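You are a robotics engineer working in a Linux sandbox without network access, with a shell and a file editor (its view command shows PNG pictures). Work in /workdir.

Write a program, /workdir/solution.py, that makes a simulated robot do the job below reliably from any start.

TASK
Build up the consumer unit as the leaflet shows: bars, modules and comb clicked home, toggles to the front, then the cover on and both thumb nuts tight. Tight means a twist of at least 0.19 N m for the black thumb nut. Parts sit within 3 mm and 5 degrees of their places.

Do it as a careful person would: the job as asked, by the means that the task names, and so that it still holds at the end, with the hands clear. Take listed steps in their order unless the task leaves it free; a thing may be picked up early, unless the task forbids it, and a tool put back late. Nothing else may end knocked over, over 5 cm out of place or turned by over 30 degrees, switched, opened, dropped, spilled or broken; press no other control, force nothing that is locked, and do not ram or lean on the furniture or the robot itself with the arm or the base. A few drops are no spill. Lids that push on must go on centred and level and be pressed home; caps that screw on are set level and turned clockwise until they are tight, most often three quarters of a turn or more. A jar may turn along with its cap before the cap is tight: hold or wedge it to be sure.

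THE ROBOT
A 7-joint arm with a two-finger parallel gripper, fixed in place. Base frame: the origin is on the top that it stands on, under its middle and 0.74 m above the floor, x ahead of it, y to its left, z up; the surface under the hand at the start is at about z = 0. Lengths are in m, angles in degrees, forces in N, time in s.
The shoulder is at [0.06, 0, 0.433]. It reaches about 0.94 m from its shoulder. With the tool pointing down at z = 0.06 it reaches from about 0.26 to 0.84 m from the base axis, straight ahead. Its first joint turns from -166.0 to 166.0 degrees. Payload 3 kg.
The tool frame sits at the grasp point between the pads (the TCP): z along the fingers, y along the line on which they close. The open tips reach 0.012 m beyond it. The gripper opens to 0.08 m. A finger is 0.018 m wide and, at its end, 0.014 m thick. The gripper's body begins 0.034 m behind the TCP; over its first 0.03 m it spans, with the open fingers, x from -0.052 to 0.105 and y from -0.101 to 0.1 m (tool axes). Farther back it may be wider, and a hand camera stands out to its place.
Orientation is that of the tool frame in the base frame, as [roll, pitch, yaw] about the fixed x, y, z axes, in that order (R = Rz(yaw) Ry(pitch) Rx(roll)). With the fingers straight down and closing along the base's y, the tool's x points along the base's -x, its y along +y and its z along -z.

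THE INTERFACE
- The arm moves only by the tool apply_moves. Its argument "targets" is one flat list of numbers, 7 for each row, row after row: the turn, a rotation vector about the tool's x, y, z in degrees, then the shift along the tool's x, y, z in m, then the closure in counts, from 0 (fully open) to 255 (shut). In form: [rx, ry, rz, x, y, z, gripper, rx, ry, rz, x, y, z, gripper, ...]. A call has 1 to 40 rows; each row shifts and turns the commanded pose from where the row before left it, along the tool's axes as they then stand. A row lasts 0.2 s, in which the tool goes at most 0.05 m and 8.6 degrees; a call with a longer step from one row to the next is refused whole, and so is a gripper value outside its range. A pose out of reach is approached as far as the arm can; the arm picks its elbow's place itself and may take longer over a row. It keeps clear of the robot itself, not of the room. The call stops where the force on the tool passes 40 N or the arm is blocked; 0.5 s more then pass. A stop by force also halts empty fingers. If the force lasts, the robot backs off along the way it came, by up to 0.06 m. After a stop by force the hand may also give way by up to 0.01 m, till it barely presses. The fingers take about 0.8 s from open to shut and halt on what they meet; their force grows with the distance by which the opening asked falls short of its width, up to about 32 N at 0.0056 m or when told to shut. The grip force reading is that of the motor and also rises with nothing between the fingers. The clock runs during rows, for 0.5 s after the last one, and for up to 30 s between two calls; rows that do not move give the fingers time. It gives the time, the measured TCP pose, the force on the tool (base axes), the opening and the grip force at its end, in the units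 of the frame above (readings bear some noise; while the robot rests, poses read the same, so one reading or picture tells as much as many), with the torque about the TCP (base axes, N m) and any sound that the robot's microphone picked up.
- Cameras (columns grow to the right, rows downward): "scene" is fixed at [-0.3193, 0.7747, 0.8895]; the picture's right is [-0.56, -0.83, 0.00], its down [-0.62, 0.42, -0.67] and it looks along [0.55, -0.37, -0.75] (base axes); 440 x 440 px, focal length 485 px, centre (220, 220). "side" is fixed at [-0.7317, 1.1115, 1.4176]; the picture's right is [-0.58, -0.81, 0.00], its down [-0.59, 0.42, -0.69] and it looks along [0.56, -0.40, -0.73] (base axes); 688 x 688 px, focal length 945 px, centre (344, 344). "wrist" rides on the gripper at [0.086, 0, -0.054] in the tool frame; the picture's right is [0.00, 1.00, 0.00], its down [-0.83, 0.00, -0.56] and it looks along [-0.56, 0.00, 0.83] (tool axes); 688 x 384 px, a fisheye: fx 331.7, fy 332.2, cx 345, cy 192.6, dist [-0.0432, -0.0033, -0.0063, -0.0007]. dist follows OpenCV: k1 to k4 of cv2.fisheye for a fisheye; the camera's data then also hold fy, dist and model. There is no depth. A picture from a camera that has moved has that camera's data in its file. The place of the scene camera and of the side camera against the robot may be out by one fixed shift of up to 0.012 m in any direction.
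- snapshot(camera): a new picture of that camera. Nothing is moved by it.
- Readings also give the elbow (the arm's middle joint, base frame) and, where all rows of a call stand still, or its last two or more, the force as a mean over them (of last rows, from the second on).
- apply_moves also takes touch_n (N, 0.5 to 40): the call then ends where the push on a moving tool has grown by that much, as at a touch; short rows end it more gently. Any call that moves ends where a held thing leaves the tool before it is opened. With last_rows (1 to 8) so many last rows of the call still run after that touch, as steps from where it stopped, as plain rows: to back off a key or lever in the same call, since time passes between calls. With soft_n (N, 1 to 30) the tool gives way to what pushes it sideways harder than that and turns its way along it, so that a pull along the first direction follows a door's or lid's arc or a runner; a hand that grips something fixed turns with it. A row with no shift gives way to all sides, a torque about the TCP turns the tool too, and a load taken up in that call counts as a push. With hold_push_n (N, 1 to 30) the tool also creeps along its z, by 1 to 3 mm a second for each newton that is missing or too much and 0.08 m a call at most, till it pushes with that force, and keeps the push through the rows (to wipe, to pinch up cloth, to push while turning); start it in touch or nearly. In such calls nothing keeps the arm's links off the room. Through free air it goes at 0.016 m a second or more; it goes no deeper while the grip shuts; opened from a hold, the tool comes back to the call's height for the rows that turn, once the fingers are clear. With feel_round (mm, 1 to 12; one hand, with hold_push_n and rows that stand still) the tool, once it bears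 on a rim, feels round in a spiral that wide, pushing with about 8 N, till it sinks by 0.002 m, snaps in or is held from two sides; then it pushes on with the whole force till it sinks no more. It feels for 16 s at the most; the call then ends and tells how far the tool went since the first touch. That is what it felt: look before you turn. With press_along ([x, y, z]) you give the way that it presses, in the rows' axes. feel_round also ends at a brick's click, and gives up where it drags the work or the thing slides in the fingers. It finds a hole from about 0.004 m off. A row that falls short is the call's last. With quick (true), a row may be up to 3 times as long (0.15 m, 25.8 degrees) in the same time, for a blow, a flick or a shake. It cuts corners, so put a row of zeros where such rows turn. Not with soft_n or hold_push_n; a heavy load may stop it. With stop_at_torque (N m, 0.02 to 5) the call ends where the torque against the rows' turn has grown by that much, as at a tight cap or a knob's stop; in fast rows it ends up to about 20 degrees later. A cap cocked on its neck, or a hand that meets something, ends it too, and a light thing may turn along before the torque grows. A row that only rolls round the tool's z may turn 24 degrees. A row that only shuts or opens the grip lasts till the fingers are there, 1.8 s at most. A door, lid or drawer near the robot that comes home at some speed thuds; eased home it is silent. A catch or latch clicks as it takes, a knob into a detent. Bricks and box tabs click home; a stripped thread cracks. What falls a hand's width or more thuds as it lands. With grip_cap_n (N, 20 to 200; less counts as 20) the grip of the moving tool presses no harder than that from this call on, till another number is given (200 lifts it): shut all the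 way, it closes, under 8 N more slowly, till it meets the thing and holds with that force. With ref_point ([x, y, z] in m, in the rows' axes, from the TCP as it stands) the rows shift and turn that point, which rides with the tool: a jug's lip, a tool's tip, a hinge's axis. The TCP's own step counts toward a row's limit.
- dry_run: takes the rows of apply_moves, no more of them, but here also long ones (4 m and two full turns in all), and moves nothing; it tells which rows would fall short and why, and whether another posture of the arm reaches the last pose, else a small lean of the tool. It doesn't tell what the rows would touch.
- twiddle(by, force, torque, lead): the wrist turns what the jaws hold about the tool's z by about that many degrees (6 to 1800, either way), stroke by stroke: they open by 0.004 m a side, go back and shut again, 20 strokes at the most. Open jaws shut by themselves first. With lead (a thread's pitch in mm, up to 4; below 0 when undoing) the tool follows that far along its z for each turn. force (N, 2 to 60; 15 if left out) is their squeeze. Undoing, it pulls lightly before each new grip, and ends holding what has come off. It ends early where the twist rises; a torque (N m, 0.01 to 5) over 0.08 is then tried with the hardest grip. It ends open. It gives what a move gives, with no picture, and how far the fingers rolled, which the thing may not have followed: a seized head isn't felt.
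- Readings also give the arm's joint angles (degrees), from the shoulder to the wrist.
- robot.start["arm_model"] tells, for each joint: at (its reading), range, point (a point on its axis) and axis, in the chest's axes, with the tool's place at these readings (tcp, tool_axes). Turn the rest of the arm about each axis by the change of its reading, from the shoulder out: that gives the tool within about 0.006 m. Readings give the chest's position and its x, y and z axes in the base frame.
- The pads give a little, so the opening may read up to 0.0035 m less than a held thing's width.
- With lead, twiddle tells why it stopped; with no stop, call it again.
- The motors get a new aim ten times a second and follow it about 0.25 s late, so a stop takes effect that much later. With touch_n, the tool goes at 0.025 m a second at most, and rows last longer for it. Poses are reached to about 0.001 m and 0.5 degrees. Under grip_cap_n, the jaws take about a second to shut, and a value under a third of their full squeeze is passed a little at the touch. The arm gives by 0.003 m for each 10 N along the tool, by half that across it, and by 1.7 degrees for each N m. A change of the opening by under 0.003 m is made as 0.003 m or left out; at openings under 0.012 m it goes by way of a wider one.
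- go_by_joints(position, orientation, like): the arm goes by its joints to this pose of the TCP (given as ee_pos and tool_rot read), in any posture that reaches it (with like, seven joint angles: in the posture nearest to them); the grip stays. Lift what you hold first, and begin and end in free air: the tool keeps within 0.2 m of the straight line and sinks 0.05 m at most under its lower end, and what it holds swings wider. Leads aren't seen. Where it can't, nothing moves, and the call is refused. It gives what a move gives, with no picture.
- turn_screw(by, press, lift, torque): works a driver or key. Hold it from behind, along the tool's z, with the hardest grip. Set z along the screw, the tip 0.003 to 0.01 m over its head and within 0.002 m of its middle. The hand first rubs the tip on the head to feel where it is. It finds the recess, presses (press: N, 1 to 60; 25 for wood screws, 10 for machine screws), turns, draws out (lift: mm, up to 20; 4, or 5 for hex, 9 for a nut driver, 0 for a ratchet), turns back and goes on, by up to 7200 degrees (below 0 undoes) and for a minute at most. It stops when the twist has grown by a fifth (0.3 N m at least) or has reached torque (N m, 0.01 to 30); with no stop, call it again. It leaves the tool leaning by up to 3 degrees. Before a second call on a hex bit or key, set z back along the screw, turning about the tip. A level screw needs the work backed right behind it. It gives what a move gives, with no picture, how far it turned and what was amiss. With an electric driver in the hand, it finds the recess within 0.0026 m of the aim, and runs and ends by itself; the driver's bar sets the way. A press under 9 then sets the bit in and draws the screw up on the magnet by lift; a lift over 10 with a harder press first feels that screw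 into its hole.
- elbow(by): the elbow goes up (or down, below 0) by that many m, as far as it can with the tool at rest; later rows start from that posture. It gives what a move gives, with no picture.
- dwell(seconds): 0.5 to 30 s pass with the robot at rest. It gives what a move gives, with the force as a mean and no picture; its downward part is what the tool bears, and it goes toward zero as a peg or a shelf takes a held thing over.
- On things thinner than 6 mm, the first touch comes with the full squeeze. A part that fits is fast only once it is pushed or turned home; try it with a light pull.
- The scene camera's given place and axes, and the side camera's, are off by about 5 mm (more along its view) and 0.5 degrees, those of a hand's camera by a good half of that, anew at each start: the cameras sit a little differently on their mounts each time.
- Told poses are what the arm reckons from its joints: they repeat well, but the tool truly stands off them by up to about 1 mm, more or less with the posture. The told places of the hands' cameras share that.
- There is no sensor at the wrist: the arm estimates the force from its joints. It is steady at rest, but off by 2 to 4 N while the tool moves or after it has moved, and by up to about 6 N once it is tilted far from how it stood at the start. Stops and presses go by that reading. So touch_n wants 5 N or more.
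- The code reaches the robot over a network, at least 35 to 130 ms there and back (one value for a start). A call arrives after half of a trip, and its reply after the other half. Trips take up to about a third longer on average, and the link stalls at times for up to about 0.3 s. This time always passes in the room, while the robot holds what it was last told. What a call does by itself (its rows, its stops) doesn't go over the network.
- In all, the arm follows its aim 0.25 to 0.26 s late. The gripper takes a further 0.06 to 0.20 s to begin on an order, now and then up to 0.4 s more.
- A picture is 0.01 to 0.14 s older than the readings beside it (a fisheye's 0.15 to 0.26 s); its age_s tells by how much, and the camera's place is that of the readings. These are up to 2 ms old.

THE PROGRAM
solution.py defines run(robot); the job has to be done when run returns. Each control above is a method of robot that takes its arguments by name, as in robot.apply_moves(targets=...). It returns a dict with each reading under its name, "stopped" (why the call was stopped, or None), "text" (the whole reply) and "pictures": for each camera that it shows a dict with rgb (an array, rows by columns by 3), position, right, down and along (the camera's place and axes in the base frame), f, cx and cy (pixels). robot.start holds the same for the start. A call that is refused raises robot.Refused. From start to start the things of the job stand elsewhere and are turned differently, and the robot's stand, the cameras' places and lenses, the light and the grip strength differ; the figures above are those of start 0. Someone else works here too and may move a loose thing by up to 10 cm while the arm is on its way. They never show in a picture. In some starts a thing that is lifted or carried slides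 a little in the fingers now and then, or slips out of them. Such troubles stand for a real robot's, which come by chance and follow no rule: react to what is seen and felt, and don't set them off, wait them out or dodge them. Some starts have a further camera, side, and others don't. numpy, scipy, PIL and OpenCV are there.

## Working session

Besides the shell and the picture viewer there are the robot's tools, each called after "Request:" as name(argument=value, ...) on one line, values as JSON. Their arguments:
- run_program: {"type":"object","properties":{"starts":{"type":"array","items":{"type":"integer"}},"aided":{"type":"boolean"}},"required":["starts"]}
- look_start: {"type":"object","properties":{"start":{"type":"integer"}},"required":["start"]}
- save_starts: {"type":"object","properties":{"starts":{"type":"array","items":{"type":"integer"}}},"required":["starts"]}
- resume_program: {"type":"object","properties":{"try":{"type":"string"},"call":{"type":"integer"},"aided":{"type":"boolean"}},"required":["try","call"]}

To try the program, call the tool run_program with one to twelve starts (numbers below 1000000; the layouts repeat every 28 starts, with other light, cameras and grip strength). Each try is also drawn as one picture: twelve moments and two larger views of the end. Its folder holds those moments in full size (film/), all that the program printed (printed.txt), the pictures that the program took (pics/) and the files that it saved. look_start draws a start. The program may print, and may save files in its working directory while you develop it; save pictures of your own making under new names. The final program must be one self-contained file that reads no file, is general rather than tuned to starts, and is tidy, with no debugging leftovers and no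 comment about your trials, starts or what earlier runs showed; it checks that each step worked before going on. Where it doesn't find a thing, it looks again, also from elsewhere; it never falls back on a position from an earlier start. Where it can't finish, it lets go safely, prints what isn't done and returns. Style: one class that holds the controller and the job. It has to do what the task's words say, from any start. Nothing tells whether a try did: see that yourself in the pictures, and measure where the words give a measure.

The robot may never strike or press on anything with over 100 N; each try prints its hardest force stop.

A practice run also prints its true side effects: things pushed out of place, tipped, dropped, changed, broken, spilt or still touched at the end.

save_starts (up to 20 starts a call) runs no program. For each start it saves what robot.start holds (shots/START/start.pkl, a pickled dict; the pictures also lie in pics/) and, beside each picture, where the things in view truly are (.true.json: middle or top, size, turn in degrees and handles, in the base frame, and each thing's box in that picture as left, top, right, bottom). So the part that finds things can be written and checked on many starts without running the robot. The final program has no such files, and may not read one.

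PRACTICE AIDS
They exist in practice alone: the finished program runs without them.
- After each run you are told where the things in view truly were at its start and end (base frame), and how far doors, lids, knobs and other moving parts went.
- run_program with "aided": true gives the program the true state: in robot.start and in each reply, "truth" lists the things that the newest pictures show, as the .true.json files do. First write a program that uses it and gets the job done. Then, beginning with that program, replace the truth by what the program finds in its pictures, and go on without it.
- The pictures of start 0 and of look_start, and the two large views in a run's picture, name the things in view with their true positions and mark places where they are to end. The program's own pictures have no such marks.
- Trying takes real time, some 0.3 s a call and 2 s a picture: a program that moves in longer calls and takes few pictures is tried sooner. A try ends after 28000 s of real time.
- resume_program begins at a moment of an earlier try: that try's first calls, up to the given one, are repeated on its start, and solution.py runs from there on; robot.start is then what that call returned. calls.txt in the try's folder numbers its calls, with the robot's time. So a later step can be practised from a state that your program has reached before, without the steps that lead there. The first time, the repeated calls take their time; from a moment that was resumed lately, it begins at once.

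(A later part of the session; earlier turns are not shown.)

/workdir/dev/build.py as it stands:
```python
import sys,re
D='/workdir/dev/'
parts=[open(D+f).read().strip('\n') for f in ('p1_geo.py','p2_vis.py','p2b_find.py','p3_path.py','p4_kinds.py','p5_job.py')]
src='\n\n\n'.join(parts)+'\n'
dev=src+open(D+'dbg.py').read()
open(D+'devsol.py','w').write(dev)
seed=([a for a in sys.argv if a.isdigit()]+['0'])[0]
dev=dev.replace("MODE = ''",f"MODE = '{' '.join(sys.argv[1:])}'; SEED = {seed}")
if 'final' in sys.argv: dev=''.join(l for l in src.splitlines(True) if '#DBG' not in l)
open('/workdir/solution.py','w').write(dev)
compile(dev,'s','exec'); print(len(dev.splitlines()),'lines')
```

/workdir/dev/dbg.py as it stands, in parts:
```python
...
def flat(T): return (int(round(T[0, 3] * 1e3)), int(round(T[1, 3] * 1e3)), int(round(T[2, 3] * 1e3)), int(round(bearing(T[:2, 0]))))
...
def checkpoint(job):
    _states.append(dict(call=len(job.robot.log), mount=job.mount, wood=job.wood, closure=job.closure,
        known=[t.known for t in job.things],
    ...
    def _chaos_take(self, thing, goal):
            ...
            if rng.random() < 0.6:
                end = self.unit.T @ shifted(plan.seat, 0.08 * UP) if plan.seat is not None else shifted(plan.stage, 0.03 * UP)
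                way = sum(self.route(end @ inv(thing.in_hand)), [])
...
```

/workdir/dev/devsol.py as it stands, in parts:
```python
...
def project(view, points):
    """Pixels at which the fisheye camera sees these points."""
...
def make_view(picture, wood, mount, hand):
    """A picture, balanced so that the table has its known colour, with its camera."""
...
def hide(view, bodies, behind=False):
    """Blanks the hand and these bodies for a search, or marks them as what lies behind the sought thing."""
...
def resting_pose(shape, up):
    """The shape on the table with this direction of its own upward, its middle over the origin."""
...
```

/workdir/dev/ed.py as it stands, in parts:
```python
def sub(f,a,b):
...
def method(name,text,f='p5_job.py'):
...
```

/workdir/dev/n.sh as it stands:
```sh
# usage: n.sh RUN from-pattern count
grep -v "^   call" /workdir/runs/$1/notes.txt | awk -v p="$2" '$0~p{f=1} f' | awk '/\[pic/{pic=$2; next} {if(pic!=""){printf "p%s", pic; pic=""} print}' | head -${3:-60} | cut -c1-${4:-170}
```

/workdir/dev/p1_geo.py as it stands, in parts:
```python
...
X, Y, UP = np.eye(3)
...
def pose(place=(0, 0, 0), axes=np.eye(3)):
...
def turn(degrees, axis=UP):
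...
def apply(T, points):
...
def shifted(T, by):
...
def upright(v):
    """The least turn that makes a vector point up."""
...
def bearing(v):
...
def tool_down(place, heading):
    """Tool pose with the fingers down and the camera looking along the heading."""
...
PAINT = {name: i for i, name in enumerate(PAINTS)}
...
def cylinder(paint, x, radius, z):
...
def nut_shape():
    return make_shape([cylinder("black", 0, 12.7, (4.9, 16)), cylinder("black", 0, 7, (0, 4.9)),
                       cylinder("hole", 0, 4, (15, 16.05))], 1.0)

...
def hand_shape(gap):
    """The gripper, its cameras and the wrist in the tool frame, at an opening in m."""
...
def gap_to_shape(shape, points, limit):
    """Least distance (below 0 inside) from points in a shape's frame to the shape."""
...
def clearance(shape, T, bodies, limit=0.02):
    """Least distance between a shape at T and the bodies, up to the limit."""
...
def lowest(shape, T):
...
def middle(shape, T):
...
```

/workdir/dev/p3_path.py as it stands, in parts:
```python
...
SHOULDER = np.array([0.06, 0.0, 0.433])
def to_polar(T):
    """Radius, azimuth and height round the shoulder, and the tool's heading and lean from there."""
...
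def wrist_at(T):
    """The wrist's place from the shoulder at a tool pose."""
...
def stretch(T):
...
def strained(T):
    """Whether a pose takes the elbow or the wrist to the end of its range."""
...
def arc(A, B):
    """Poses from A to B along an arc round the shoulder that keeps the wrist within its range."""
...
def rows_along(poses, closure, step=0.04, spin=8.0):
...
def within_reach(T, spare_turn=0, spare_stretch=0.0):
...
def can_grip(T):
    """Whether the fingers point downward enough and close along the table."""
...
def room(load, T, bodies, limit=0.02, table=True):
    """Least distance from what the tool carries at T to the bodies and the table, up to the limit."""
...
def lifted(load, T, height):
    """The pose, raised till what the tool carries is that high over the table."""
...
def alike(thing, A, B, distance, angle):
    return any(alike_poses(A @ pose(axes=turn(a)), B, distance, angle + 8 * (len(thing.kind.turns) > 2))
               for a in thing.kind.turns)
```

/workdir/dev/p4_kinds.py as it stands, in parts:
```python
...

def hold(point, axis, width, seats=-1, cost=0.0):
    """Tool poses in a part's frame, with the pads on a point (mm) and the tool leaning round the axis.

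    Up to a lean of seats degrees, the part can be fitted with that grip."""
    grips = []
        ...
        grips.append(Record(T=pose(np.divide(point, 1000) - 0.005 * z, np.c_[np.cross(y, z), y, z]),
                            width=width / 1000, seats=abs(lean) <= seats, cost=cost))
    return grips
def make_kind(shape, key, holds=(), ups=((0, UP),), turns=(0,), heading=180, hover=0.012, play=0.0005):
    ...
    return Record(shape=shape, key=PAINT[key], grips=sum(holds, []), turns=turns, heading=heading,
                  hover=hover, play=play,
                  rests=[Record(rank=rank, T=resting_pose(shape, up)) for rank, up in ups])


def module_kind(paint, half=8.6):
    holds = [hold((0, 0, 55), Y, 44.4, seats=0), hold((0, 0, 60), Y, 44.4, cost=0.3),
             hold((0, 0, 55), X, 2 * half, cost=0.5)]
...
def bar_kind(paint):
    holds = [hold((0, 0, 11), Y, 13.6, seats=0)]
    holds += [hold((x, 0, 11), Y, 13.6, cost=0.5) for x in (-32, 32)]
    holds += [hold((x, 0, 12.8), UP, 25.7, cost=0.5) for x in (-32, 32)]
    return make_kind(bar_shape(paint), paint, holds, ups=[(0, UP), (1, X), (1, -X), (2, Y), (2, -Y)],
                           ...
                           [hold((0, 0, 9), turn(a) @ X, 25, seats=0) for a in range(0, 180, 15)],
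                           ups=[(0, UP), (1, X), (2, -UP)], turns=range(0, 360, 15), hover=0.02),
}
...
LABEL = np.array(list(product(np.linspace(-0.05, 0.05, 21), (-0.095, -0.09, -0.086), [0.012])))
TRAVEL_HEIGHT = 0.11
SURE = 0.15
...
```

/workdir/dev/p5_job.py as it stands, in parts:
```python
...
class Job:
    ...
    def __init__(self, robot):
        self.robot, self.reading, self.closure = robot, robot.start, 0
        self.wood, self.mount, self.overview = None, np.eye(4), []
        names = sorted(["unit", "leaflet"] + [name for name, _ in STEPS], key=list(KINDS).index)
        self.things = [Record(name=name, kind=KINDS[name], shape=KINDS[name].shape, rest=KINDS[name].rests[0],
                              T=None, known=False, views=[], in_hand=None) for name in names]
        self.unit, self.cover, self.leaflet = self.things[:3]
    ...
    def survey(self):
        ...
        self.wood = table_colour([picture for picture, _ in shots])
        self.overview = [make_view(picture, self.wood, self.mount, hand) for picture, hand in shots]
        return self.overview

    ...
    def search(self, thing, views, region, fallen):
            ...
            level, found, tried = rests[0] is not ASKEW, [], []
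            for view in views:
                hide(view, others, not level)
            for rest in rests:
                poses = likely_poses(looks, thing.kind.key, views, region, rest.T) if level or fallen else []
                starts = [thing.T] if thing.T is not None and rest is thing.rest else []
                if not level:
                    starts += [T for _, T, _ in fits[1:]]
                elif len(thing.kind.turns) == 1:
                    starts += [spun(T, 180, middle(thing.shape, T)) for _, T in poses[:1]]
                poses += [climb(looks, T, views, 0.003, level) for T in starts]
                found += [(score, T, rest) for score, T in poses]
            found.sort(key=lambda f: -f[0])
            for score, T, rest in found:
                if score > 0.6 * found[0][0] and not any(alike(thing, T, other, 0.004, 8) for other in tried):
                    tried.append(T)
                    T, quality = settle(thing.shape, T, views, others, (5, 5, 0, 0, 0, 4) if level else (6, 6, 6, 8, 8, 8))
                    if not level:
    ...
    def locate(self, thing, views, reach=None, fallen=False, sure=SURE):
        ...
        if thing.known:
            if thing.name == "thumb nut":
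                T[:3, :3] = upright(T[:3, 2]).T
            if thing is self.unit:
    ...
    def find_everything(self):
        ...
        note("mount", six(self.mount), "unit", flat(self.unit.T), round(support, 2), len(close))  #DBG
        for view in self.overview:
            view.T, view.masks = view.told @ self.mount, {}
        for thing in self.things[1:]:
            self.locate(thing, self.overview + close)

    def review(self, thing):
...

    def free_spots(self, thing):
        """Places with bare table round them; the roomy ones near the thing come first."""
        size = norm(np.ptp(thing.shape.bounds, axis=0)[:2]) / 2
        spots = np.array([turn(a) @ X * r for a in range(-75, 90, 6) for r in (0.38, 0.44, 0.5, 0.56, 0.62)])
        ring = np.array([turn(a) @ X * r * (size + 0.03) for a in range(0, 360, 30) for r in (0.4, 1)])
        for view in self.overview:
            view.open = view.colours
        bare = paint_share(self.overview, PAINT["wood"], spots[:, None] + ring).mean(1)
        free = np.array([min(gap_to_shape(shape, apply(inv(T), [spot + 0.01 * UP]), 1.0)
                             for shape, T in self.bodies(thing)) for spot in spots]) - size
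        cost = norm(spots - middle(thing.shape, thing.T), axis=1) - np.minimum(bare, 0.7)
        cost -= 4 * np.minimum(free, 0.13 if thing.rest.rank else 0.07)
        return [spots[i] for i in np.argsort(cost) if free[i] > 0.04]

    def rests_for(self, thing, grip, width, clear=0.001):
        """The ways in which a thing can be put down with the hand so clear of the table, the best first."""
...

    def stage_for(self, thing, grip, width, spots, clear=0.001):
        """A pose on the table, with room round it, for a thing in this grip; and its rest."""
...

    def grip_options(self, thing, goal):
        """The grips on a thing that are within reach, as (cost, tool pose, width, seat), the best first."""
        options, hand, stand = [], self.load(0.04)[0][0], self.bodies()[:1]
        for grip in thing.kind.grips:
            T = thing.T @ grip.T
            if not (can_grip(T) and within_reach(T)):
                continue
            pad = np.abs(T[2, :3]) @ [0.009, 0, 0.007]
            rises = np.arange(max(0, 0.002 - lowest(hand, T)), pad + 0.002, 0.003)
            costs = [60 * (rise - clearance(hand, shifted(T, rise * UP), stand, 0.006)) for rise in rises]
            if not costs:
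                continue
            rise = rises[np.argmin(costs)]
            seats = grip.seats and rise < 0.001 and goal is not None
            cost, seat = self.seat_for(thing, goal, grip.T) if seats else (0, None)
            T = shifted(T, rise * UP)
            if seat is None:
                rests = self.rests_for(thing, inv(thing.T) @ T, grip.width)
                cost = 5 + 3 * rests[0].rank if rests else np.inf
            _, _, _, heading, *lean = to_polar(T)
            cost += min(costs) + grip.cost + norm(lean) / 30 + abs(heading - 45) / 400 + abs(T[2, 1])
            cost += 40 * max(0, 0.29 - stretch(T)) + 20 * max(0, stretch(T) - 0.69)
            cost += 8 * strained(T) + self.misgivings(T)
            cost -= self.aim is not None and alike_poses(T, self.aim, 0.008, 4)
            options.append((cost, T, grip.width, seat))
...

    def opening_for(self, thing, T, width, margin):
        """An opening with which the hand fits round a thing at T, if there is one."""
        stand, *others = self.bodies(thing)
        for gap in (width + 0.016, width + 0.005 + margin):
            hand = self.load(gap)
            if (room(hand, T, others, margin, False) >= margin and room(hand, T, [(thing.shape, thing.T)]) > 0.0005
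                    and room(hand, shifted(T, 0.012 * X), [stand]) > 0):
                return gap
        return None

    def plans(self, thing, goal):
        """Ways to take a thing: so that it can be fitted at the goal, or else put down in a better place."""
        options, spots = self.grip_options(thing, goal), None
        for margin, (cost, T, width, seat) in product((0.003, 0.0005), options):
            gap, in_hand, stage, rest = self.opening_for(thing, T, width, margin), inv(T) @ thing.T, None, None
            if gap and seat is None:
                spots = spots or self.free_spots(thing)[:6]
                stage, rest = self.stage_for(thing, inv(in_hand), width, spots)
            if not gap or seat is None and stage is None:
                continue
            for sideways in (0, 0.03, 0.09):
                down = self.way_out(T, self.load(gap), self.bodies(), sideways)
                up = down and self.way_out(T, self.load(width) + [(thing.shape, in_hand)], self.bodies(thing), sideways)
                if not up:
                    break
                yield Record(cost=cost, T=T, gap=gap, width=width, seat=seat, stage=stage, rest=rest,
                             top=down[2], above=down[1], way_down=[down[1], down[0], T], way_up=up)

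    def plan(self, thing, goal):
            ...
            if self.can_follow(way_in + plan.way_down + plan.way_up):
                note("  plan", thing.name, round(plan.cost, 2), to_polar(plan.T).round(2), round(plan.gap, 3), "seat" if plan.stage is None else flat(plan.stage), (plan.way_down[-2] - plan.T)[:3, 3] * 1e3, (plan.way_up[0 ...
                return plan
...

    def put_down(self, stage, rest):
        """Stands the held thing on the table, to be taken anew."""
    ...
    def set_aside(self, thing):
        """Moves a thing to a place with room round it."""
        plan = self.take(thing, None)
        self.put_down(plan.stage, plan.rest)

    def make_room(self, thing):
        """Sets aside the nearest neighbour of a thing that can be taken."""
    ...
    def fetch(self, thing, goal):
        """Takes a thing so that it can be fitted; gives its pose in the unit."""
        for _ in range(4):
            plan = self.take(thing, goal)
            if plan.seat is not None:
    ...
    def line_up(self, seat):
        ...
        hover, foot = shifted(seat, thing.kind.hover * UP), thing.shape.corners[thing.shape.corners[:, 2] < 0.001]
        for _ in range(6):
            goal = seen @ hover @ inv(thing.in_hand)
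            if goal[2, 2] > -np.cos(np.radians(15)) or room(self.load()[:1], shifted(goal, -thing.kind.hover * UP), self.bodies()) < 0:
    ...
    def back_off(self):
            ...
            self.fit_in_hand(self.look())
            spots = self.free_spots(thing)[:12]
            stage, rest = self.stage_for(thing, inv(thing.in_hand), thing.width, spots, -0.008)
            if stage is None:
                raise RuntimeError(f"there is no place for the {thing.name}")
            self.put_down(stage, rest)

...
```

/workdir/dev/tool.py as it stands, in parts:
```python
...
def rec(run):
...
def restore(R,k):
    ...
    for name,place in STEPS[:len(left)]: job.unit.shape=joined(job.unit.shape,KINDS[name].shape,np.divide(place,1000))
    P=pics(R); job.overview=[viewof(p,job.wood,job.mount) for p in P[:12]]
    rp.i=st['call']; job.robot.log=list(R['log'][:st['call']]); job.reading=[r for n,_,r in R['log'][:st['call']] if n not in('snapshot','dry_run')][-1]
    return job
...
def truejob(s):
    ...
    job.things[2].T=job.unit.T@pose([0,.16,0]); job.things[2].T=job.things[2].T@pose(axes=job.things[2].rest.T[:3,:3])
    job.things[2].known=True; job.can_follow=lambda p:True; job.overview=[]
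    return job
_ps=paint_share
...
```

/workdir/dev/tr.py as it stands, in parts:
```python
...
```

View /workdir/v/m.png

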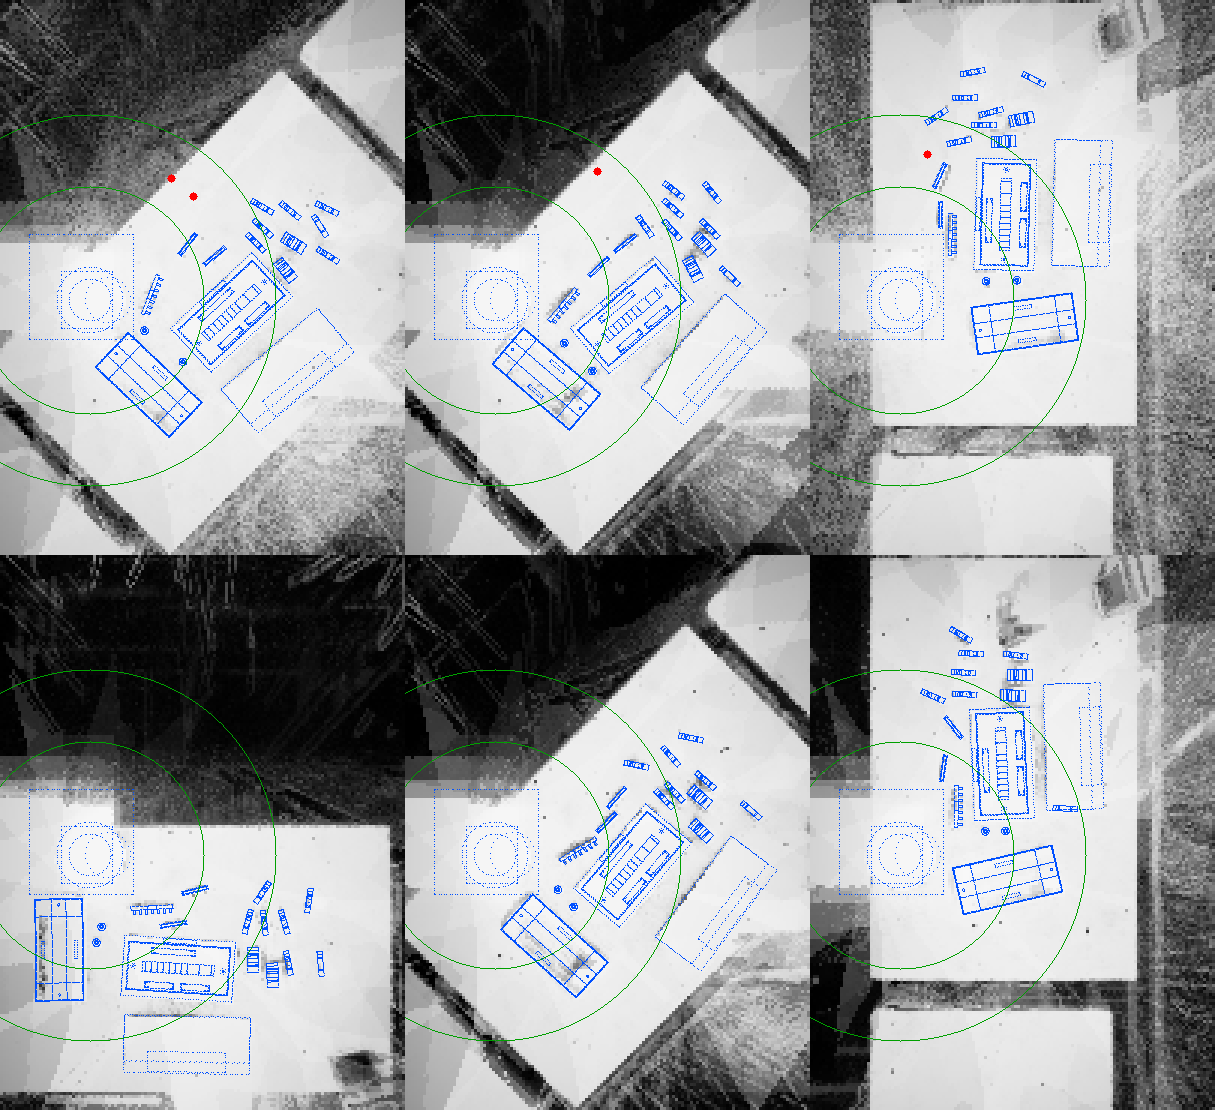

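```bash
cd /workdir && cat > dev/ch.py <<'E'
# condensed recovery story
import sys,re
for run in sys.argv[1:]:
    L=open(f'/workdir/runs/{run}/notes.txt').read().splitlines(); out=[]; cur=None; last=None; fresh=False
    print('##',run)
    def flush():
        global last
        if last: cur.append(last); last=None
    for l in L:
        if l.startswith('=='):
            m=re.match(r"== \('(.*?)', .*?\)\) (\d+) ([\d.]+)",l)
            if m[2]=='0':
                if cur is not None: flush()
                cur=[f'{m[1]}@{float(m[3]):.0f}:']; out.append(cur)
            continue
        if cur is None: continue
        if '[pic' in l: pic=l.split()[1]
        if l.startswith('  plan'):
            m=re.match(r'  plan (.*?) (-?[\d.]+) \[(.*?)\] ([\d.]+) (seat|\(.*?\))',l); p=list(map(float,m[3].split()))
            last=('' if cur[0].startswith(m[1]) else m[1][:5]+':')+f'g{float(m[4])*1e3:.0f}/{(p[4]**2+p[5]**2)**.5:.0f}>'+(m[5] if m[5]=='seat' else 'z'+m[5].split(',')[2].strip())
        elif l.startswith('   in hand'): flush()
        elif l.startswith('CHAOS'): flush(); cur.append('DROP')
        elif l.startswith('SETBACK'):
            flush(); fresh=True
            if cur[-1]!='DROP': cur.append('!'+re.sub(r'the |hand |\w+ (breaker|bar|module|nut|isolator) ?','',l[8:])[:28]+'!')
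        elif l.startswith('  search') and fresh:
            m=re.search(r'\[\((.*?), \((.*?), (.*?), (.*?), .*?\), (\d+), (\d)\)',l); fresh=False
            cur.append(f'<p{pic} {m[1]} {m[2]},{m[3]},{m[4]} t{m[5]} r{m[6]}>' if m else '<none>')
        elif 'heard thud' in l and cur[-1]!='DROP': cur.append('THUD')
        elif re.match(r'STOPPED|SKIP|  neighbour|straightening|Traceback|REFUSED|  drag',l) or 'limit at' in l: cur.append(l.strip()[:32].upper())
    flush()
    for c in out:
        if len(c)>2: print(' '.join(c))
E
python3 dev/ch.py 029_start48
```

```text
## 029_start48
earth bar@141: g30/0>z0 DROP <p25 0.51 164,384,7 t90 r2> g42/30>z45 g30/15>z45 g42/0>z45 g30/0>z45 !no grip suits ! <p36 0.49 160,399,45 t90 r1> g30/0>z45 DROP <p40 0.53 181,356,7 t90 r2> g42/30>z45 g30/15>z45 g42/0>z45 g30/0>z45 !no grip suits ! <p51 0.51 159,398,45 t90 r1> g30/0>z45 g30/0>z45 g30/0>z45 g30/0>z45 DROP <p61 0.48 221,461,7 t90 r2> g42/0>z7 g42/0>z7 DROP <p67 0.32 163,406,0 t0 r0> g30/0>seat
blue breaker@853: g60/0>seat DROP <p90 0.51 242,543,9 t90 r1> g60/0>z9 !stopped 15 mm and 0 degrees ! <p94 0.5 242,543,9 t90 r1> g60/15>z9 STOPPED: STOPPED IN ROW 9: THE F g60/0>z9 !stopped 16 mm and 0 degrees ! <p100 0.51 157,509,9 t90 r1> g61/0>z9 g60/0>z9 g60/40>z0 g60/0>seat
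blue breaker@1177: g60/0>seat DROP <p114 0.3 354,337,93 t13 r3> g60/13>seat
yellow breaker@1276: g60/0>seat DROP <p123 0.34 241,575,41 t90 r1> g33/35>z0 g60/15>z0 g60/0>seat
green breaker@1427: g60/0>seat DROP <p135 0.45 241,519,9 t90 r1> g60/50>z0 g60/0>seat
yellow breaker@1544: g60/0>seat DROP <p145 0.35 318,754,9 t90 r1> !cannot get at ! <p148 0.39 318,754,9 t90 r1> green:g60/0>z0 DROP <p152 0.53 356,637,9 t90 r1> g76/0>z9 g76/25>z9 g60/25>z0 DROP <p163 0.42 33,540,9 t90 r1> g60/25>z0 g60/0>seat
green breaker@1898: g60/5>z9 g60/25>z0 g60/0>seat
blank module@2019: g60/25>z0 DROP <p185 0.53 371,675,9 t90 r1> g60/0>z9 DROP <p189 0.55 374,668,9 t90 r1> g60/0>z9 !stopped 15 mm and 0 degrees ! <p193 0.58 375,669,9 t90 r1> g76/0>z9 g60/0>z9 g60/25>z0 g60/0>seat
comb@2321: g46/35>z0 g46/0>seat DROP <p210 0.48 -59,410,6 t90 r1> g46/50>z0 g46/0>seat
cover@2477: thumb:g41/5>z0 DROP <p222 0.5 493,225,16 t180 r2> thumb:g41/10>z0 DROP <p229 0.47 226,27,16 t180 r2> thumb:g41/40>z16 DROP <p236 0.54 276,-105,61 t176 r3> g27/0>seat DROP <p243 0.37 494,-84,0 t0 r0> g27/0>seat
thumb nut@2820: !cannot get at ! <p253 0.5 493,227,16 t180 r2> !cannot get at ! <p256 0.53 493,226,16 t180 r2> !cannot get at ! <p259 0.52 493,227,16 t180 r2> !cannot get at ! <p262 0.55 493,227,16 t180 r2> !cannot get at ! <p265 0.54 493,227,16 t180 r2> !cannot get at ! <p268 0.53 493,227,16 t180 r2> !cannot get at ! <p271 0.52 493,227,16 t180 r2> !cannot get at ! <p274 0.54 493,227,16 t180 r2> !cannot get at ! <p277 0.52 493,227,16 t180 r2> !cannot get at ! <p280 0.52 493,227,16 t180 r2> !cannot get at ! <p283 0.52 493,227,16 t180 r2> !cannot get at ! STOPPED THE THUMB NUT COULD NOT 
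```

```bash
cd /workdir && python3 dev/tr.py 029_start48 nut 1200 | awk '{$1=$1};1' | awk '!s[$3$4$5$7$8$9$10]++' | head -20 | cut -c1-160; bash dev/n.sh 029_start48 "^== ..cover" 100 | grep "search thumb" | head -8;  cat > /tmp/b.py <<'E'
exec(open('/workdir/dev/tool.py').read())
R=rec('029_start48'); P=pics(R); st=R['states'][0]; ims=[]
for i,c in ((220,(493,225,8)),(221,(493,225,8)),(222,(493,225,8)),(223,(493,225,8)),(227,(226,27,8)),(228,(226,27,8)),(229,(226,27,8)),(230,(226,27,8))):
    v=viewof(P[i],st['wood'],st['mount']); u,w=project(v,np.divide(c,1e3)).astype(int)
    ims.append(up(P[i].pic['rgb'][max(0,w-40):w+40,u-40:u+40],3,False))
show(ims,4)
E
python3 /tmp/b.py
```

```text
1293 apply [([0.287, 0.06, 0.008], -86.0, 0), ([0.494, 0.082, 0.119], -92.0, 0)]
1294 apply [([0.287, 0.06, 0.008], -86.0, 0), ([0.491, 0.226, 0.008], -138.0, 180)]
1325 apply [([0.36, 0.08, 0.118], -86.0, 0), ([0.491, 0.226, 0.008], -138.0, 180)]
1326 apply [([0.224, 0.027, 0.008], 24.0, 180), ([0.491, 0.226, 0.008], -138.0, 180)]
1360 apply [([0.226, 0.025, 0.008], 22.0, 180), ([0.491, 0.226, 0.008], -138.0, 180)]
1361 apply [([0.276, 0.047, 0.118], 22.0, 179), ([0.491, 0.226, 0.008], -138.0, 180)]
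1362 apply [([0.275, -0.105, 0.052], -67.0, 0), ([0.491, 0.226, 0.008], -138.0, 180)]
1392 apply [([0.359, -0.136, 0.163], -67.0, 1), ([0.491, 0.226, 0.008], -138.0, 180)]
1393 apply [([0.371, -0.175, 0.012], -178.0, 90), ([0.491, 0.226, 0.008], -138.0, 180)]
p219  search thumb nut [(0.67, (390, 63, 0, -177), 0, 0)]
p222  search thumb nut [(0.5, (493, 225, 16, 105), 180, 2), (0.42, (491, 224, 0, 156), 0, 0), (0.39, (492, 229, 13, -58), 90, 1)]
p226  search thumb nut [(0.67, (287, 61, 0, 140), 0, 0)]
p229  search thumb nut [(0.47, (226, 27, 16, 72), 180, 2), (0.47, (226, 26, 16, -29), 180, 2), (0.39, (226, 33, 13, 125), 90, 1)]
p233  search thumb nut [(0.46, (224, 28, 16, -147), 180, 2), (0.41, (225, 28, 0, -42), 0, 0), (0.35, (226, 41, 13, -24), 90, 1)]
p236  search thumb nut [(0.54, (276, -105, 61, 27), 176, 3), (0.47, (285, -107, 57, 67), 124, 3), (0.46, (276, -106, 40, 118), 4, 3)]
p253  search thumb nut [(0.5, (493, 227, 16, -167), 180, 2), (0.38, (484, 228, 13, 149), 90, 1), (0.38, (497, 231, 13, 40), 90, 1)]
p256  search thumb nut [(0.53, (493, 226, 16, -114), 180, 2), (0.41, (492, 225, 0, 117), 0, 0), (0.41, (497, 232, 13, 79), 90, 1)]
```

View /workdir/v/m.png

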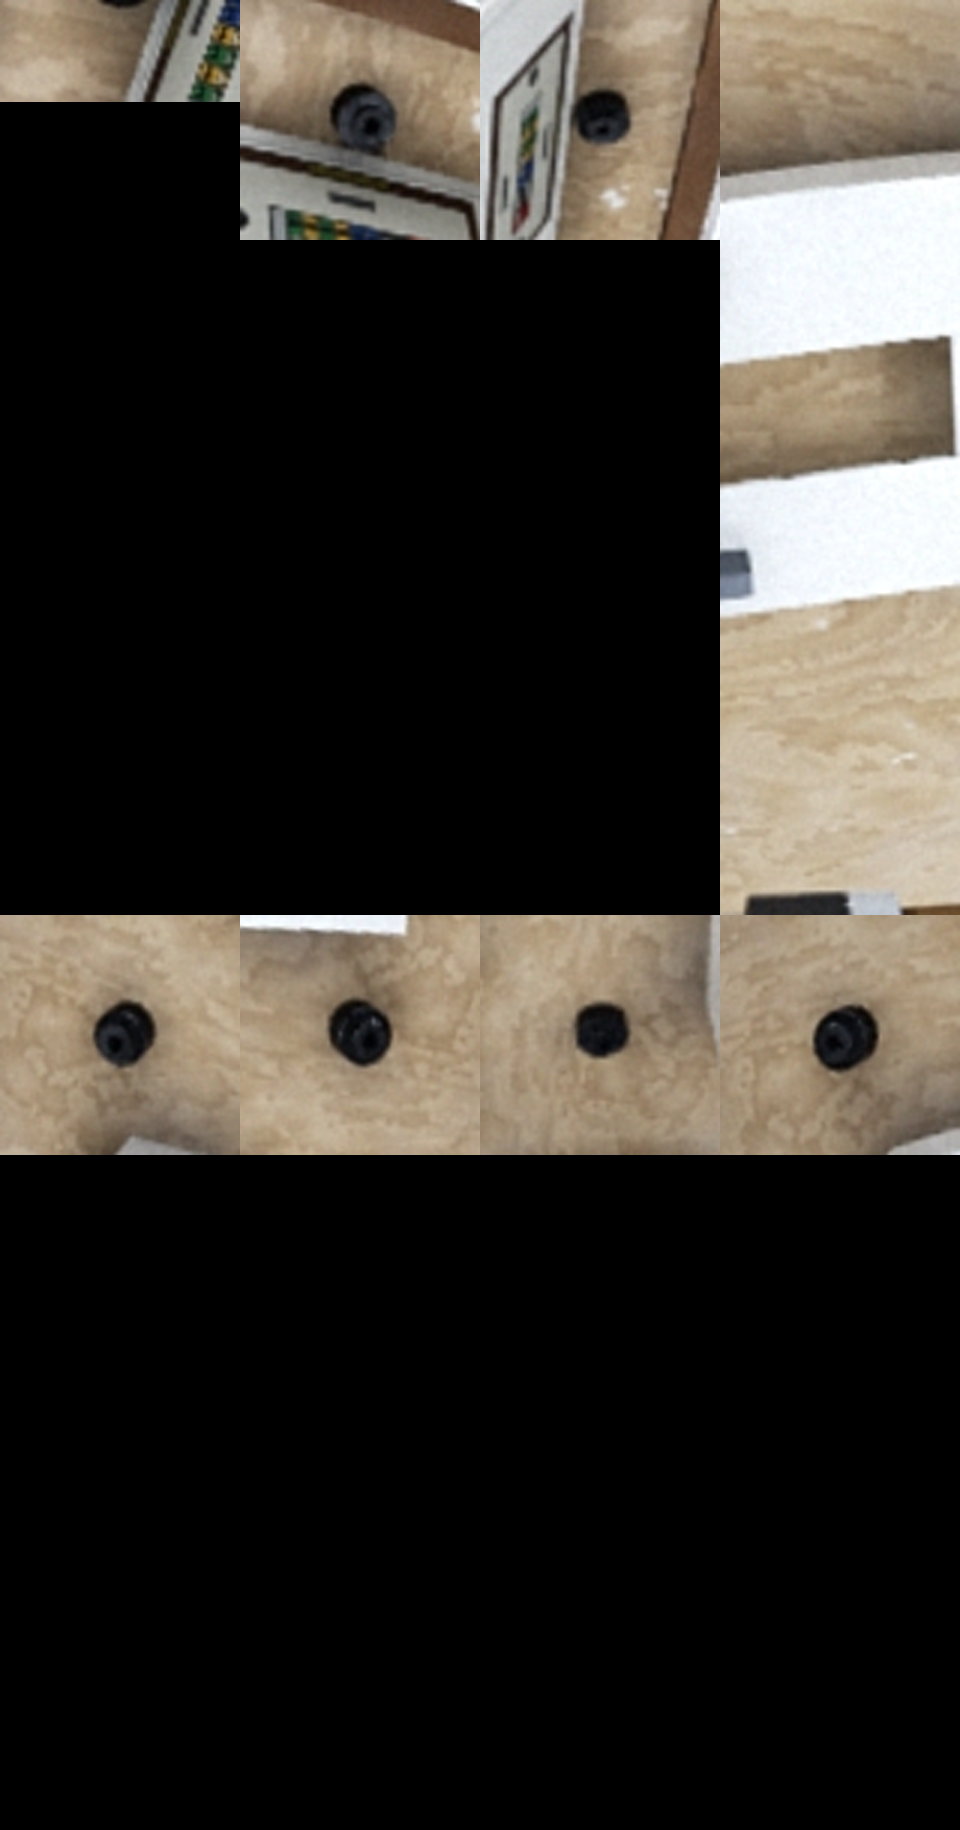

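```bash
cd /workdir && cp -r dev /tmp/dev_029 && cat > /tmp/e.py <<'E'
exec(open('/workdir/dev/ed.py').read())
sub('p1_geo.py','cylinder("hole", 0, 4, (15, 16.05))], 1.0)','cylinder("hole", 0, 4, (-0.05, 16.05))], 1.0)')
sub('p3_path.py','8 * (len(thing.kind.turns) > 2))','8 * thing.kind.round)')
sub('p4_kinds.py','''                  hover=hover, play=play,
                  rests=[Record(rank=rank, T=resting_pose(shape, up)) for rank, up in ups])
''','''                  hover=hover, play=play, round=len(turns) > 2,
                  rests=[Record(rank=rank, T=resting_pose(shape, up), exits=None) for rank, up in ups])


def grips_at(kind, T):
    """The grips on a thing at T, as (grip, tool pose, rise); the pads may sit higher than their point."""
    for grip in kind.grips:
        tool = T @ grip.T
        if can_grip(tool):
            least = max(0, 0.002 - lowest(hand_shape(0.04), tool))
            for rise in np.arange(least, np.abs(tool[2, :3]) @ [0.009, 0, 0.007] + grip.spare, 0.004):
                yield grip, shifted(tool, rise * UP), rise


def fits_round(kind, tool, gap):
    """Whether the hand, at a pose in a thing's frame, stays clear of that thing."""
    return clearance(hand_shape(round(gap, 3)), tool, [(kind.shape, np.eye(4))], 0.002) > 0.0018


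def rests_for(kind, tool, width, clear=0.001):
    """How a gripped thing can be put down with the hand so clear of the table: (rest, pose, tilt), the best first.

    A round thing may be let go a little tilted."""
    hand = hand_shape(round(width + 0.012, 3))
    spin = pose(axes=turn(kind.round * (90 - bearing(tool[:3, 1]))))
    for rest in kind.rests:
        level = rest.T @ spin
        for tilt in (0, 8, -8, 16, -16) if kind.round else (0,):
            T = pose(axes=turn(tilt, (level @ tool)[:3, 1])) @ level if tilt else level
            if can_grip(T @ tool) and lowest(hand, T @ tool) - lowest(kind.shape, T) > clear:
                yield rest, shifted(T, -lowest(kind.shape, T) * UP), abs(tilt)
                break


def exits(kind, rest):
    """The grips, as (tool pose, width), that fit an upright thing or turn a fallen one toward upright."""
    if rest.exits is None:
        found = {}
        for grip, T, _ in grips_at(kind, rest.T):
            tool = inv(rest.T) @ T
            after = (other.rank for other, _, _ in rests_for(kind, tool, grip.width))
            if (next(after, 9) < rest.rank if rest.rank else grip.seats) and fits_round(kind, tool, grip.width + 0.016):
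                found.setdefault(id(grip), (T, grip.width))
        rest.exits = list(found.values())
    return rest.exits
''')
sub('p4_kinds.py','def hold(point, axis, width, seats=-1, cost=0.0):','def hold(point, axis, width, seats=-1, cost=0.0, spare=0.002):')
sub('p4_kinds.py','seats=abs(lean) <= seats, cost=cost))','seats=abs(lean) <= seats, cost=cost, spare=spare))')
sub('p4_kinds.py','''the part can be fitted with that grip."""''','''the part can be fitted with that grip.  The pads still hold it with
    their lower edge as much as spare above the point."""''')
sub('p4_kinds.py','''hold((0, 0, 60), Y, 44.4, cost=0.3),''','''hold((0, 0, 59), Y, 44.4, cost=0.3, spare=0),''')
sub('p4_kinds.py','''    holds += [hold((x, 0, 11), Y, 13.6, cost=0.5) for x in (-32, 32)]
    holds += [hold((x, 0, 12.8), UP, 25.7, cost=0.5) for x in (-32, 32)]''','''    holds += [hold((x, 0, 13.5), Y, 13.6, cost=0.5, spare=-0.001) for x in (-32, 32)]
    holds += [hold((x, 0, 12.8), UP, 25.7, cost=0.5, spare=-0.001) for x in (-32, 0, 32)]
    holds += [hold((x, 0, 27), Y, 7.8, cost=1.5, spare=-0.006) for x in (-30, 0, 30)]''')
sub('p4_kinds.py','ups=[(0, UP), (1, X), (2, -UP)]','ups=[(0, UP), (1, X), (1, -X), (2, -UP)]')
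sub('p5_job.py','T=None, known=False, views=[], in_hand=None)','T=None, known=False, views=[], in_hand=None, stages=[])')
sub('p5_job.py','self.wood, self.mount, self.overview = None, np.eye(4), []','self.wood, self.mount, self.spots = None, np.eye(4), []')
sub('p5_job.py','''        self.overview = [make_view(picture, self.wood, self.mount, hand) for picture, hand in shots]
        return self.overview''','''        return [make_view(picture, self.wood, self.mount, hand) for picture, hand in shots]''')
sub('p5_job.py','''        for view in self.overview:
            view.T, view.masks = view.told @ self.mount, {}
        for thing in self.things[1:]:
            self.locate(thing, self.overview + close)
''','''        for view in views:
            view.T, view.masks = view.told @ self.mount, {}
        for thing in self.things[1:]:
            self.locate(thing, views + close)
        self.map_table(views)

    def map_table(self, views):
        """Notes the places within easy reach, each with its distance from the table's edge and from clutter."""
        grid = np.stack(np.meshgrid(*(np.arange(lo, hi, 0.01) for lo, hi in TABLE.T), [0]), -1)[:, :, 0]
        for view in views:
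            hide(view, self.bodies(), behind=True)
        wood = cv2.medianBlur(np.uint8(100 * paint_share(views, PAINT["wood"], grid)), 7)
        inland = cv2.distanceTransform(np.uint8(wood > 68), cv2.DIST_L2, 5) / 100
        self.spots = [(spot, width) for spot, width in zip(grid[::4, ::4].reshape(-1, 3), inland[::4, ::4].flat)
                      if width > 0.06 and 0.3 < norm((spot - SHOULDER)[:2]) < 0.62]
''')
sub('p5_job.py','''            if thing.name == "thumb nut":
                T[:3, :3] = upright''','''            if thing.kind.round:
                T[:3, :3] = upright''')
method('free_spots','''
    def free_spots(self, thing):
        """Places with bare table round them; the roomy ones near the thing come first."""
        size, bodies, spots = norm(np.ptp(thing.shape.bounds, axis=0)[:2]) / 2, self.bodies(thing), []
        for spot, inland in self.spots:
            free = min(gap_to_shape(shape, apply(inv(T), [spot + 0.01 * UP]), 1.0) for shape, T in bodies)
            spare = min(free - 0.025, inland - 0.06) - size
            if spare > 0:
                awkward = 2 * max(0, abs(norm((spot - SHOULDER)[:2]) - 0.45) - 0.08)
                spots.append((norm(spot - middle(thing.shape, thing.T)) - 6 * min(spare, 0.05) + awkward, spot))
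        return [spot for _, spot in sorted(spots, key=lambda s: s[0])]
''')
method('rests_for','''
    def at_ease(self, T, width, bodies):
        """Whether the hand has room at T, and the arm has some reach to spare."""
        return (within_reach(T, 15, 0.03) and not strained(T) and abs(bearing(wrist_at(T)) + 10) < 100
                and not self.misgivings(T) and room(self.load(width + 0.016)[:1], T, bodies, 0.01, False) >= 0.01)
''')
method('stage_for','''
    def stages(self, thing, rest):
        """Frames on the table in which a thing in this rest can be taken on to the next stage."""
        bodies = self.bodies(thing)
        frames = (pose(spot, self.unit.T[:3, :3] @ turn(angle))
                  for spot in self.free_spots(thing) for angle in (0, 45, -45, 90, -90, 135, -135, 180))
        return list(islice((F for F in frames if not any(alike_poses(F, used, 0.05, 10) for used in thing.stages)
                            and any(self.at_ease(F @ T, width, bodies) for T, width in exits(thing.kind, rest))), 64))

    def stage_for(self, thing, tool, width, frames, ways):
        """A pose on the table for a gripped thing, in one of these ways; frames keeps the stages found so far."""
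        bodies = self.bodies(thing)
        for rest, T, _ in ways:
            if id(rest) not in frames:
                frames[id(rest)] = self.stages(thing, rest)
            for F in frames[id(rest)]:
                if self.at_ease(F @ T @ tool, width, bodies):
                    return Record(T=F @ T, frame=F, rest=rest)
        return None
''')
method('grip_options','''
    def grip_options(self, thing, goal):
        """The grips on a thing that are within reach, the best first."""
        options, hand, stand = [], hand_shape(0.04), self.bodies()[:1]
        for grip, T, rise in grips_at(thing.kind, thing.T):
            if not within_reach(T):
                continue
            seats = grip.seats and rise < 0.001 and goal is not None
            (cost, seat), ways = self.seat_for(thing, goal, grip.T) if seats else (0, None), []
            if seat is None:
                ways = list(islice(rests_for(thing.kind, inv(thing.T) @ T, grip.width), 2))
                ways = [way for way in ways if way[0].rank == ways[0][0].rank]
                if not ways:
                    continue
                cost = 5 + 3 * ways[0][0].rank + ways[0][2] / 20
            _, _, _, heading, *lean = to_polar(T)
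            cost += 60 * (rise - clearance(hand, T, stand, 0.006)) + grip.cost
            cost += norm(lean) / 40 + abs(heading - 45) / 400 + abs(T[2, 1])
            cost += 40 * max(0, 0.29 - stretch(T)) + 20 * max(0, stretch(T) - 0.69)
            cost += 8 * strained(T) + self.misgivings(T)
            cost -= self.aim is not None and alike_poses(T, self.aim, 0.008, 4)
            options.append(Record(cost=cost, T=T, width=grip.width, seat=seat, ways=ways))
        return sorted(options, key=lambda option: option.cost)
''')
method('opening_for','''
    def opening_for(self, thing, T, width, margin):
        """An opening with which the hand fits round a thing at T, if there is one."""
        stand, *others = self.bodies(thing)
        for gap in (width + 0.016, width + 0.005 + margin):
            hand = self.load(gap)
            if (fits_round(thing.kind, inv(thing.T) @ T, gap) and room(hand, T, others, margin, False) >= margin
                    and room(hand, shifted(T, 0.012 * X), [stand]) > 0):
                return gap
        return None
''')
method('plans','''
    def plans(self, thing, goal):
        """Ways to take a thing: so that it can be fitted at the goal, or else put down in a better place."""
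        frames = {}
        for margin, option in product((0.003, 0.0005), self.grip_options(thing, goal)):
            T, width = option.T, option.width
            gap, in_hand = self.opening_for(thing, T, width, margin), inv(T) @ thing.T
            stage = gap and self.stage_for(thing, inv(in_hand), width, frames, option.ways)
            if not gap or option.ways and not stage:
                continue
            for sideways in (0, 0.03, 0.09):
                down = self.way_out(T, self.load(gap), self.bodies(), sideways)
                up = down and self.way_out(T, self.load(width) + [(thing.shape, in_hand)], self.bodies(thing), sideways)
                if not up:
                    break
                yield Record(**vars(option), gap=gap, stage=stage, top=down[2], above=down[1],
                             way_down=[down[1], down[0], T], way_up=up)
''')
sub('p5_job.py','flat(plan.stage),','flat(plan.stage.T),')
method('put_down','''
    def put_down(self, stage):
        """Stands the held thing on the table, to be taken anew."""
        thing = self.held
        self.aim = stage.T @ inv(thing.in_hand)
        self.move(shifted(self.aim, 0.03 * UP))
        self.fit_in_hand(self.look())
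        T = stage.T @ inv(thing.in_hand)
        T = lifted(self.load(), T if alike_poses(T, self.aim, 0.02, 15) else self.aim, 0)
        self.follow([shifted(T, 0.01 * UP)], 0.015)
        self.send(rows_along([self.tool, shifted(T, -0.002 * UP)], self.closure, 0.002), touch_n=6)
        self.let_go()
        thing.T, thing.rest, self.aim = stage.T, stage.rest, None
        thing.stages.append(stage.frame)
''')
sub('p5_job.py','''        plan = self.take(thing, None)
        self.put_down(plan.stage, plan.rest)''','''        self.put_down(self.take(thing, None).stage)''')
sub('p5_job.py','self.put_down(plan.stage, plan.rest)','self.put_down(plan.stage)')
sub('p5_job.py','''        for _ in range(4):
            plan = self.take''','''        for _ in range(6):
            plan = self.take''')
sub('p5_job.py','''            spots = self.free_spots(thing)[:12]
            stage, rest = self.stage_for(thing, inv(thing.in_hand), thing.width, spots, -0.008)
''','''            tool = inv(thing.in_hand)
            stage = self.stage_for(thing, tool, thing.width, {}, rests_for(thing.kind, tool, thing.width, -0.008))
''')
sub('p5_job.py','self.put_down(stage, rest)','self.put_down(stage)')
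method('make_room','''
    def drags(self, thing):
        """Ways to draw a thing to where it can be taken: the way down onto it, and the shift."""
        hand, bodies, alone = self.load(0), self.bodies(thing), [(thing.shape, np.eye(4))]
        grips = [(T, grip.width) for grip, T, rise in grips_at(thing.kind, thing.T) if T[2, 2] < -0.997]
        needed = room(alone, thing.T, bodies, 0.003, False) - 0.001
        touches = []
        for (roll, pitch), heading in product(DRAG_LEANS, range(0, 360, 20)):
            T = tool_down(middle(thing.shape, thing.T), heading) @ pose(axes=turn(1, [roll, pitch, 0]))
            while room(hand, T, [(thing.shape, thing.T)]) < 0:
                T = shifted(T, 0.002 * UP)
            if within_reach(T) and not self.misgivings(T) and room(hand, T, bodies, 0.004) >= 0.004:
                touches.append(T)
        for length, angle in product((0.03, 0.06, 0.1, 0.15, 0.22, 0.3), range(0, 360, 15)):
            shift = length * self.unit.T[:3, :3] @ turn(angle) @ X
            steps = np.linspace(0, 1, int(length * 200))[1:, None] * shift
            if (any(norm(spot - middle(thing.shape, thing.T) - shift) < inland - 0.05 for spot, inland in self.spots)
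                    and all(room(alone, shifted(thing.T, s), bodies, 0.003, False) >= needed for s in steps)
                    and any(self.at_ease(shifted(T, shift), width, bodies) for T, width in grips)):
                for T in touches:
                    if within_reach(shifted(T, shift)) and all(room(hand, shifted(T, s), bodies, 0.004) > 0.003 for s in steps[::2]):
                        way = self.way_out(T, hand, self.bodies(), 0)
                        if way:
                            yield way[::-1] + [T], shift

    def drag(self, thing):
        """Draws a thing into the open with the shut fingertips pressed on it; tells whether there was a way."""
        for way, shift in islice(self.drags(thing), 20):
            if self.can_follow(arc(self.tool, way[0])[::-3][::-1] + way + [shifted(way[-1], shift)]):
                note("  drag", thing.name, to_polar(way[-1]), shift * 1e3, flat(thing.T))  #DBG
                self.closure, self.aim = 255, way[-1]
                self.move(way[0])
                self.follow(way[1:-1] + [shifted(way[-1], 0.005 * UP)], 0.015, touch_n=12)
                self.send(rows_along([self.tool, shifted(way[-1], -0.006 * UP)], 255, 0.001), touch_n=6)
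                self.send(rows_along([self.tool, shifted(self.tool, shift)], 255, 0.006), hold_push_n=8)
                self.rise(0.17)
                self.aim = None
                self.find_again(thing)
                return True
        return False

    def make_room(self, thing):
        """Sets aside the nearest neighbour of a thing that can be taken, or else draws the thing away."""
        def distance(other):
            return clearance(thing.shape, thing.T, [(other.shape, other.T)], 0.08)

        loose = [other for other in self.loose_things() if other not in (thing, self.cover) and distance(other) < 0.08]
        for other in sorted(loose, key=distance):
            if self.plan(other, None):
                return self.set_aside(other)
        self.drag(thing)
'''.replace("other not in (thing, self.cover)","other is not thing and other is not self.cover"))
sub('p4_kinds.py','TRAVEL_HEIGHT =','DRAG_LEANS = [(0, 0), (0, 20), (0, -20), (12, 0), (-12, 0)]\nTRAVEL_HEIGHT =')
sub('dbg.py','shifted(plan.stage, 0.03','shifted(plan.stage.T, 0.03')
sub('dbg.py','closure=job.closure,','closure=job.closure, spots=job.spots,')
sub('tool.py',"    P=pics(R); job.overview=[viewof(p,job.wood,job.mount) for p in P[:12]]\n","""    if 'spots' in st: job.spots=st['spots']
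    elif k: job.spots=restore(R,0).spots
    else: job.map_table([viewof(p,job.wood,job.mount) for p in pics(R)[:12]])
""")
sub('tool.py',"job.overview=[]\n","""a=round(bearing(job.unit.T[:2,1])/45)*45; job.spots=[]
    for x,y in product(np.arange(-.15,1,.04),np.arange(-.8,.95,.04)):
        p=np.array([x,y,0]); q=turn(-a)@p; w=min(q[0]+.1,.79-q[0],q[1]+.42,1-q[1])
        if w>.06 and .3<norm((p-SHOULDER)[:2])<.62: job.spots.append((p,w))
""")
E
python3 /tmp/e.py && python3 dev/build.py && cat > dev/fall.py <<'E'
# offline: how many regrips from random fallen poses
exec(open('/workdir/dev/tool.py').read())
note=lambda *a:None
rng=np.random.default_rng(int(sys.argv[1])); steps=eval(sys.argv[3]) if len(sys.argv)>3 else [0,1,2,4,8,10,11,13,14]
for it in range(int(sys.argv[2])):
    s=int(rng.integers(28)); k=steps[it%len(steps)]; job=fitted(truejob(s),k); name=STEPS[k][0]; goal=place_of(STEPS[k])
    th=next(t for t in job.things if t.name==name); a=th.T[:3,3].copy(); b=(job.unit.T@goal)[:3,3]*[1,1,0]
    while True:
        th.rest=th.kind.rests[rng.integers(len(th.kind.rests))]
        th.T=pose(a+(b-a)*rng.random()+np.r_[rng.normal(0,.04,2),0],turn(rng.uniform(0,360)))@th.rest.T
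        if clearance(th.shape,th.T,job.bodies(th))>0: break
    out=f'{s} {name} {(middle(th.shape,th.T)*1e3).round()[:2]} r{th.rest.rank}'; t0=time.time(); worst=0
    for n in range(8):
        t1=time.time(); p=job.plan(th,goal); worst=max(worst,time.time()-t1)
        if p is None:
            d=next(job.drags(th),None)
            out+=' BLOCKED' if d is None else f' drag{norm(d[1])*1e3:.0f}'
            if d is None: break
            th.T=shifted(th.T,d[1]); continue
        if p.stage is None: out+=' seat'; break
        th.T,th.rest=p.stage.frame@p.stage.rest.T,p.stage.rest; th.stages.append(p.stage.frame); out+=f' >{th.rest.rank}'
    print(out,f'{time.time()-t0:.0f}s/{worst:.0f}',flush=True)
E
timeout 280 python3 dev/fall.py 0 18 > /tmp/f0 2>&1 & timeout 280 python3 dev/fall.py 1 18 > /tmp/f1 2>&1; wait; cat /tmp/f0 /tmp/f1
```

```text
1768 lines
23 neutral bar [428. 170.] r1 >0 seat 1s/1
11 earth bar [383.  76.] r0 seat 0s/0
25 main isolator [677.  84.] r1 >0 seat 1s/1
26 blue breaker [185. 402.] r1 >0 seat 1s/0
5 yellow breaker [152. 691.] r1 >0 >0 seat 1s/0
4 blank module [386. 503.] r1 >1 >0 >0 seat 2s/1
9 comb [251.  51.] r1 >1 >0 seat 1s/0
22 thumb nut [201. -99.] r2 >2 >1 >0 seat 2s/1
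23 thumb nut [ 348. -307.] r1 >1 >0 seat 1s/0
13 neutral bar [168. 489.] r0 >0 seat 1s/1
15 earth bar [396. 190.] r2 >1 >0 seat 1s/1
16 main isolator [444. 515.] r1 >1 >0 seat 2s/1
11 blue breaker [597. 138.] r0 seat 0s/0
16 yellow breaker [203. 637.] r1 >0 seat 1s/0
20 blank module [443. 613.] r1 >1 >0 seat 1s/0
17 comb [ 220. -190.] r1 drag60 drag30 drag30 drag30 drag30 drag30 drag30 drag30 8s/0
17 thumb nut [ -16. -340.] r0 seat 0s/0
17 thumb nut [  48. -304.] r0 seat 1s/1
13 neutral bar [197. 405.] r1 >0 seat 1s/1
16 earth bar [196. 285.] r2 >1 >0 seat 2s/1
27 main isolator [350. 543.] r1 >1 >0 seat 2s/1
5 blue breaker [208. 421.] r1 >1 >0 seat 2s/1
26 yellow breaker [250. 554.] r1 >1 >0 seat 2s/1
17 blank module [ 667. -358.] r1 >1 >0 seat 1s/0
12 comb [305.  16.] r1 >0 seat 0s/0
17 thumb nut [  19. -346.] r1 >0 seat 1s/0
9 thumb nut [ 283. -210.] r2 >1 >0 seat 1s/1
21 neutral bar [301. 207.] r0 seat 0s/0
1 earth bar [339.  88.] r2 >2 >1 >0 seat 2s/1
1 main isolator [430. 161.] r0 seat 0s/0
25 blue breaker [560. 172.] r1 >1 >0 seat 2s/1
11 yellow breaker [613. 166.] r1 >0 seat 1s/0
4 blank module [331. 654.] r0 seat 0s/0
3 comb [243.  49.] r0 >0 seat 0s/0
23 thumb nut [ 315. -193.] r1 drag100 >0 seat 4s/2
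23 thumb nut [ 392. -277.] r0 seat 1s/1
```

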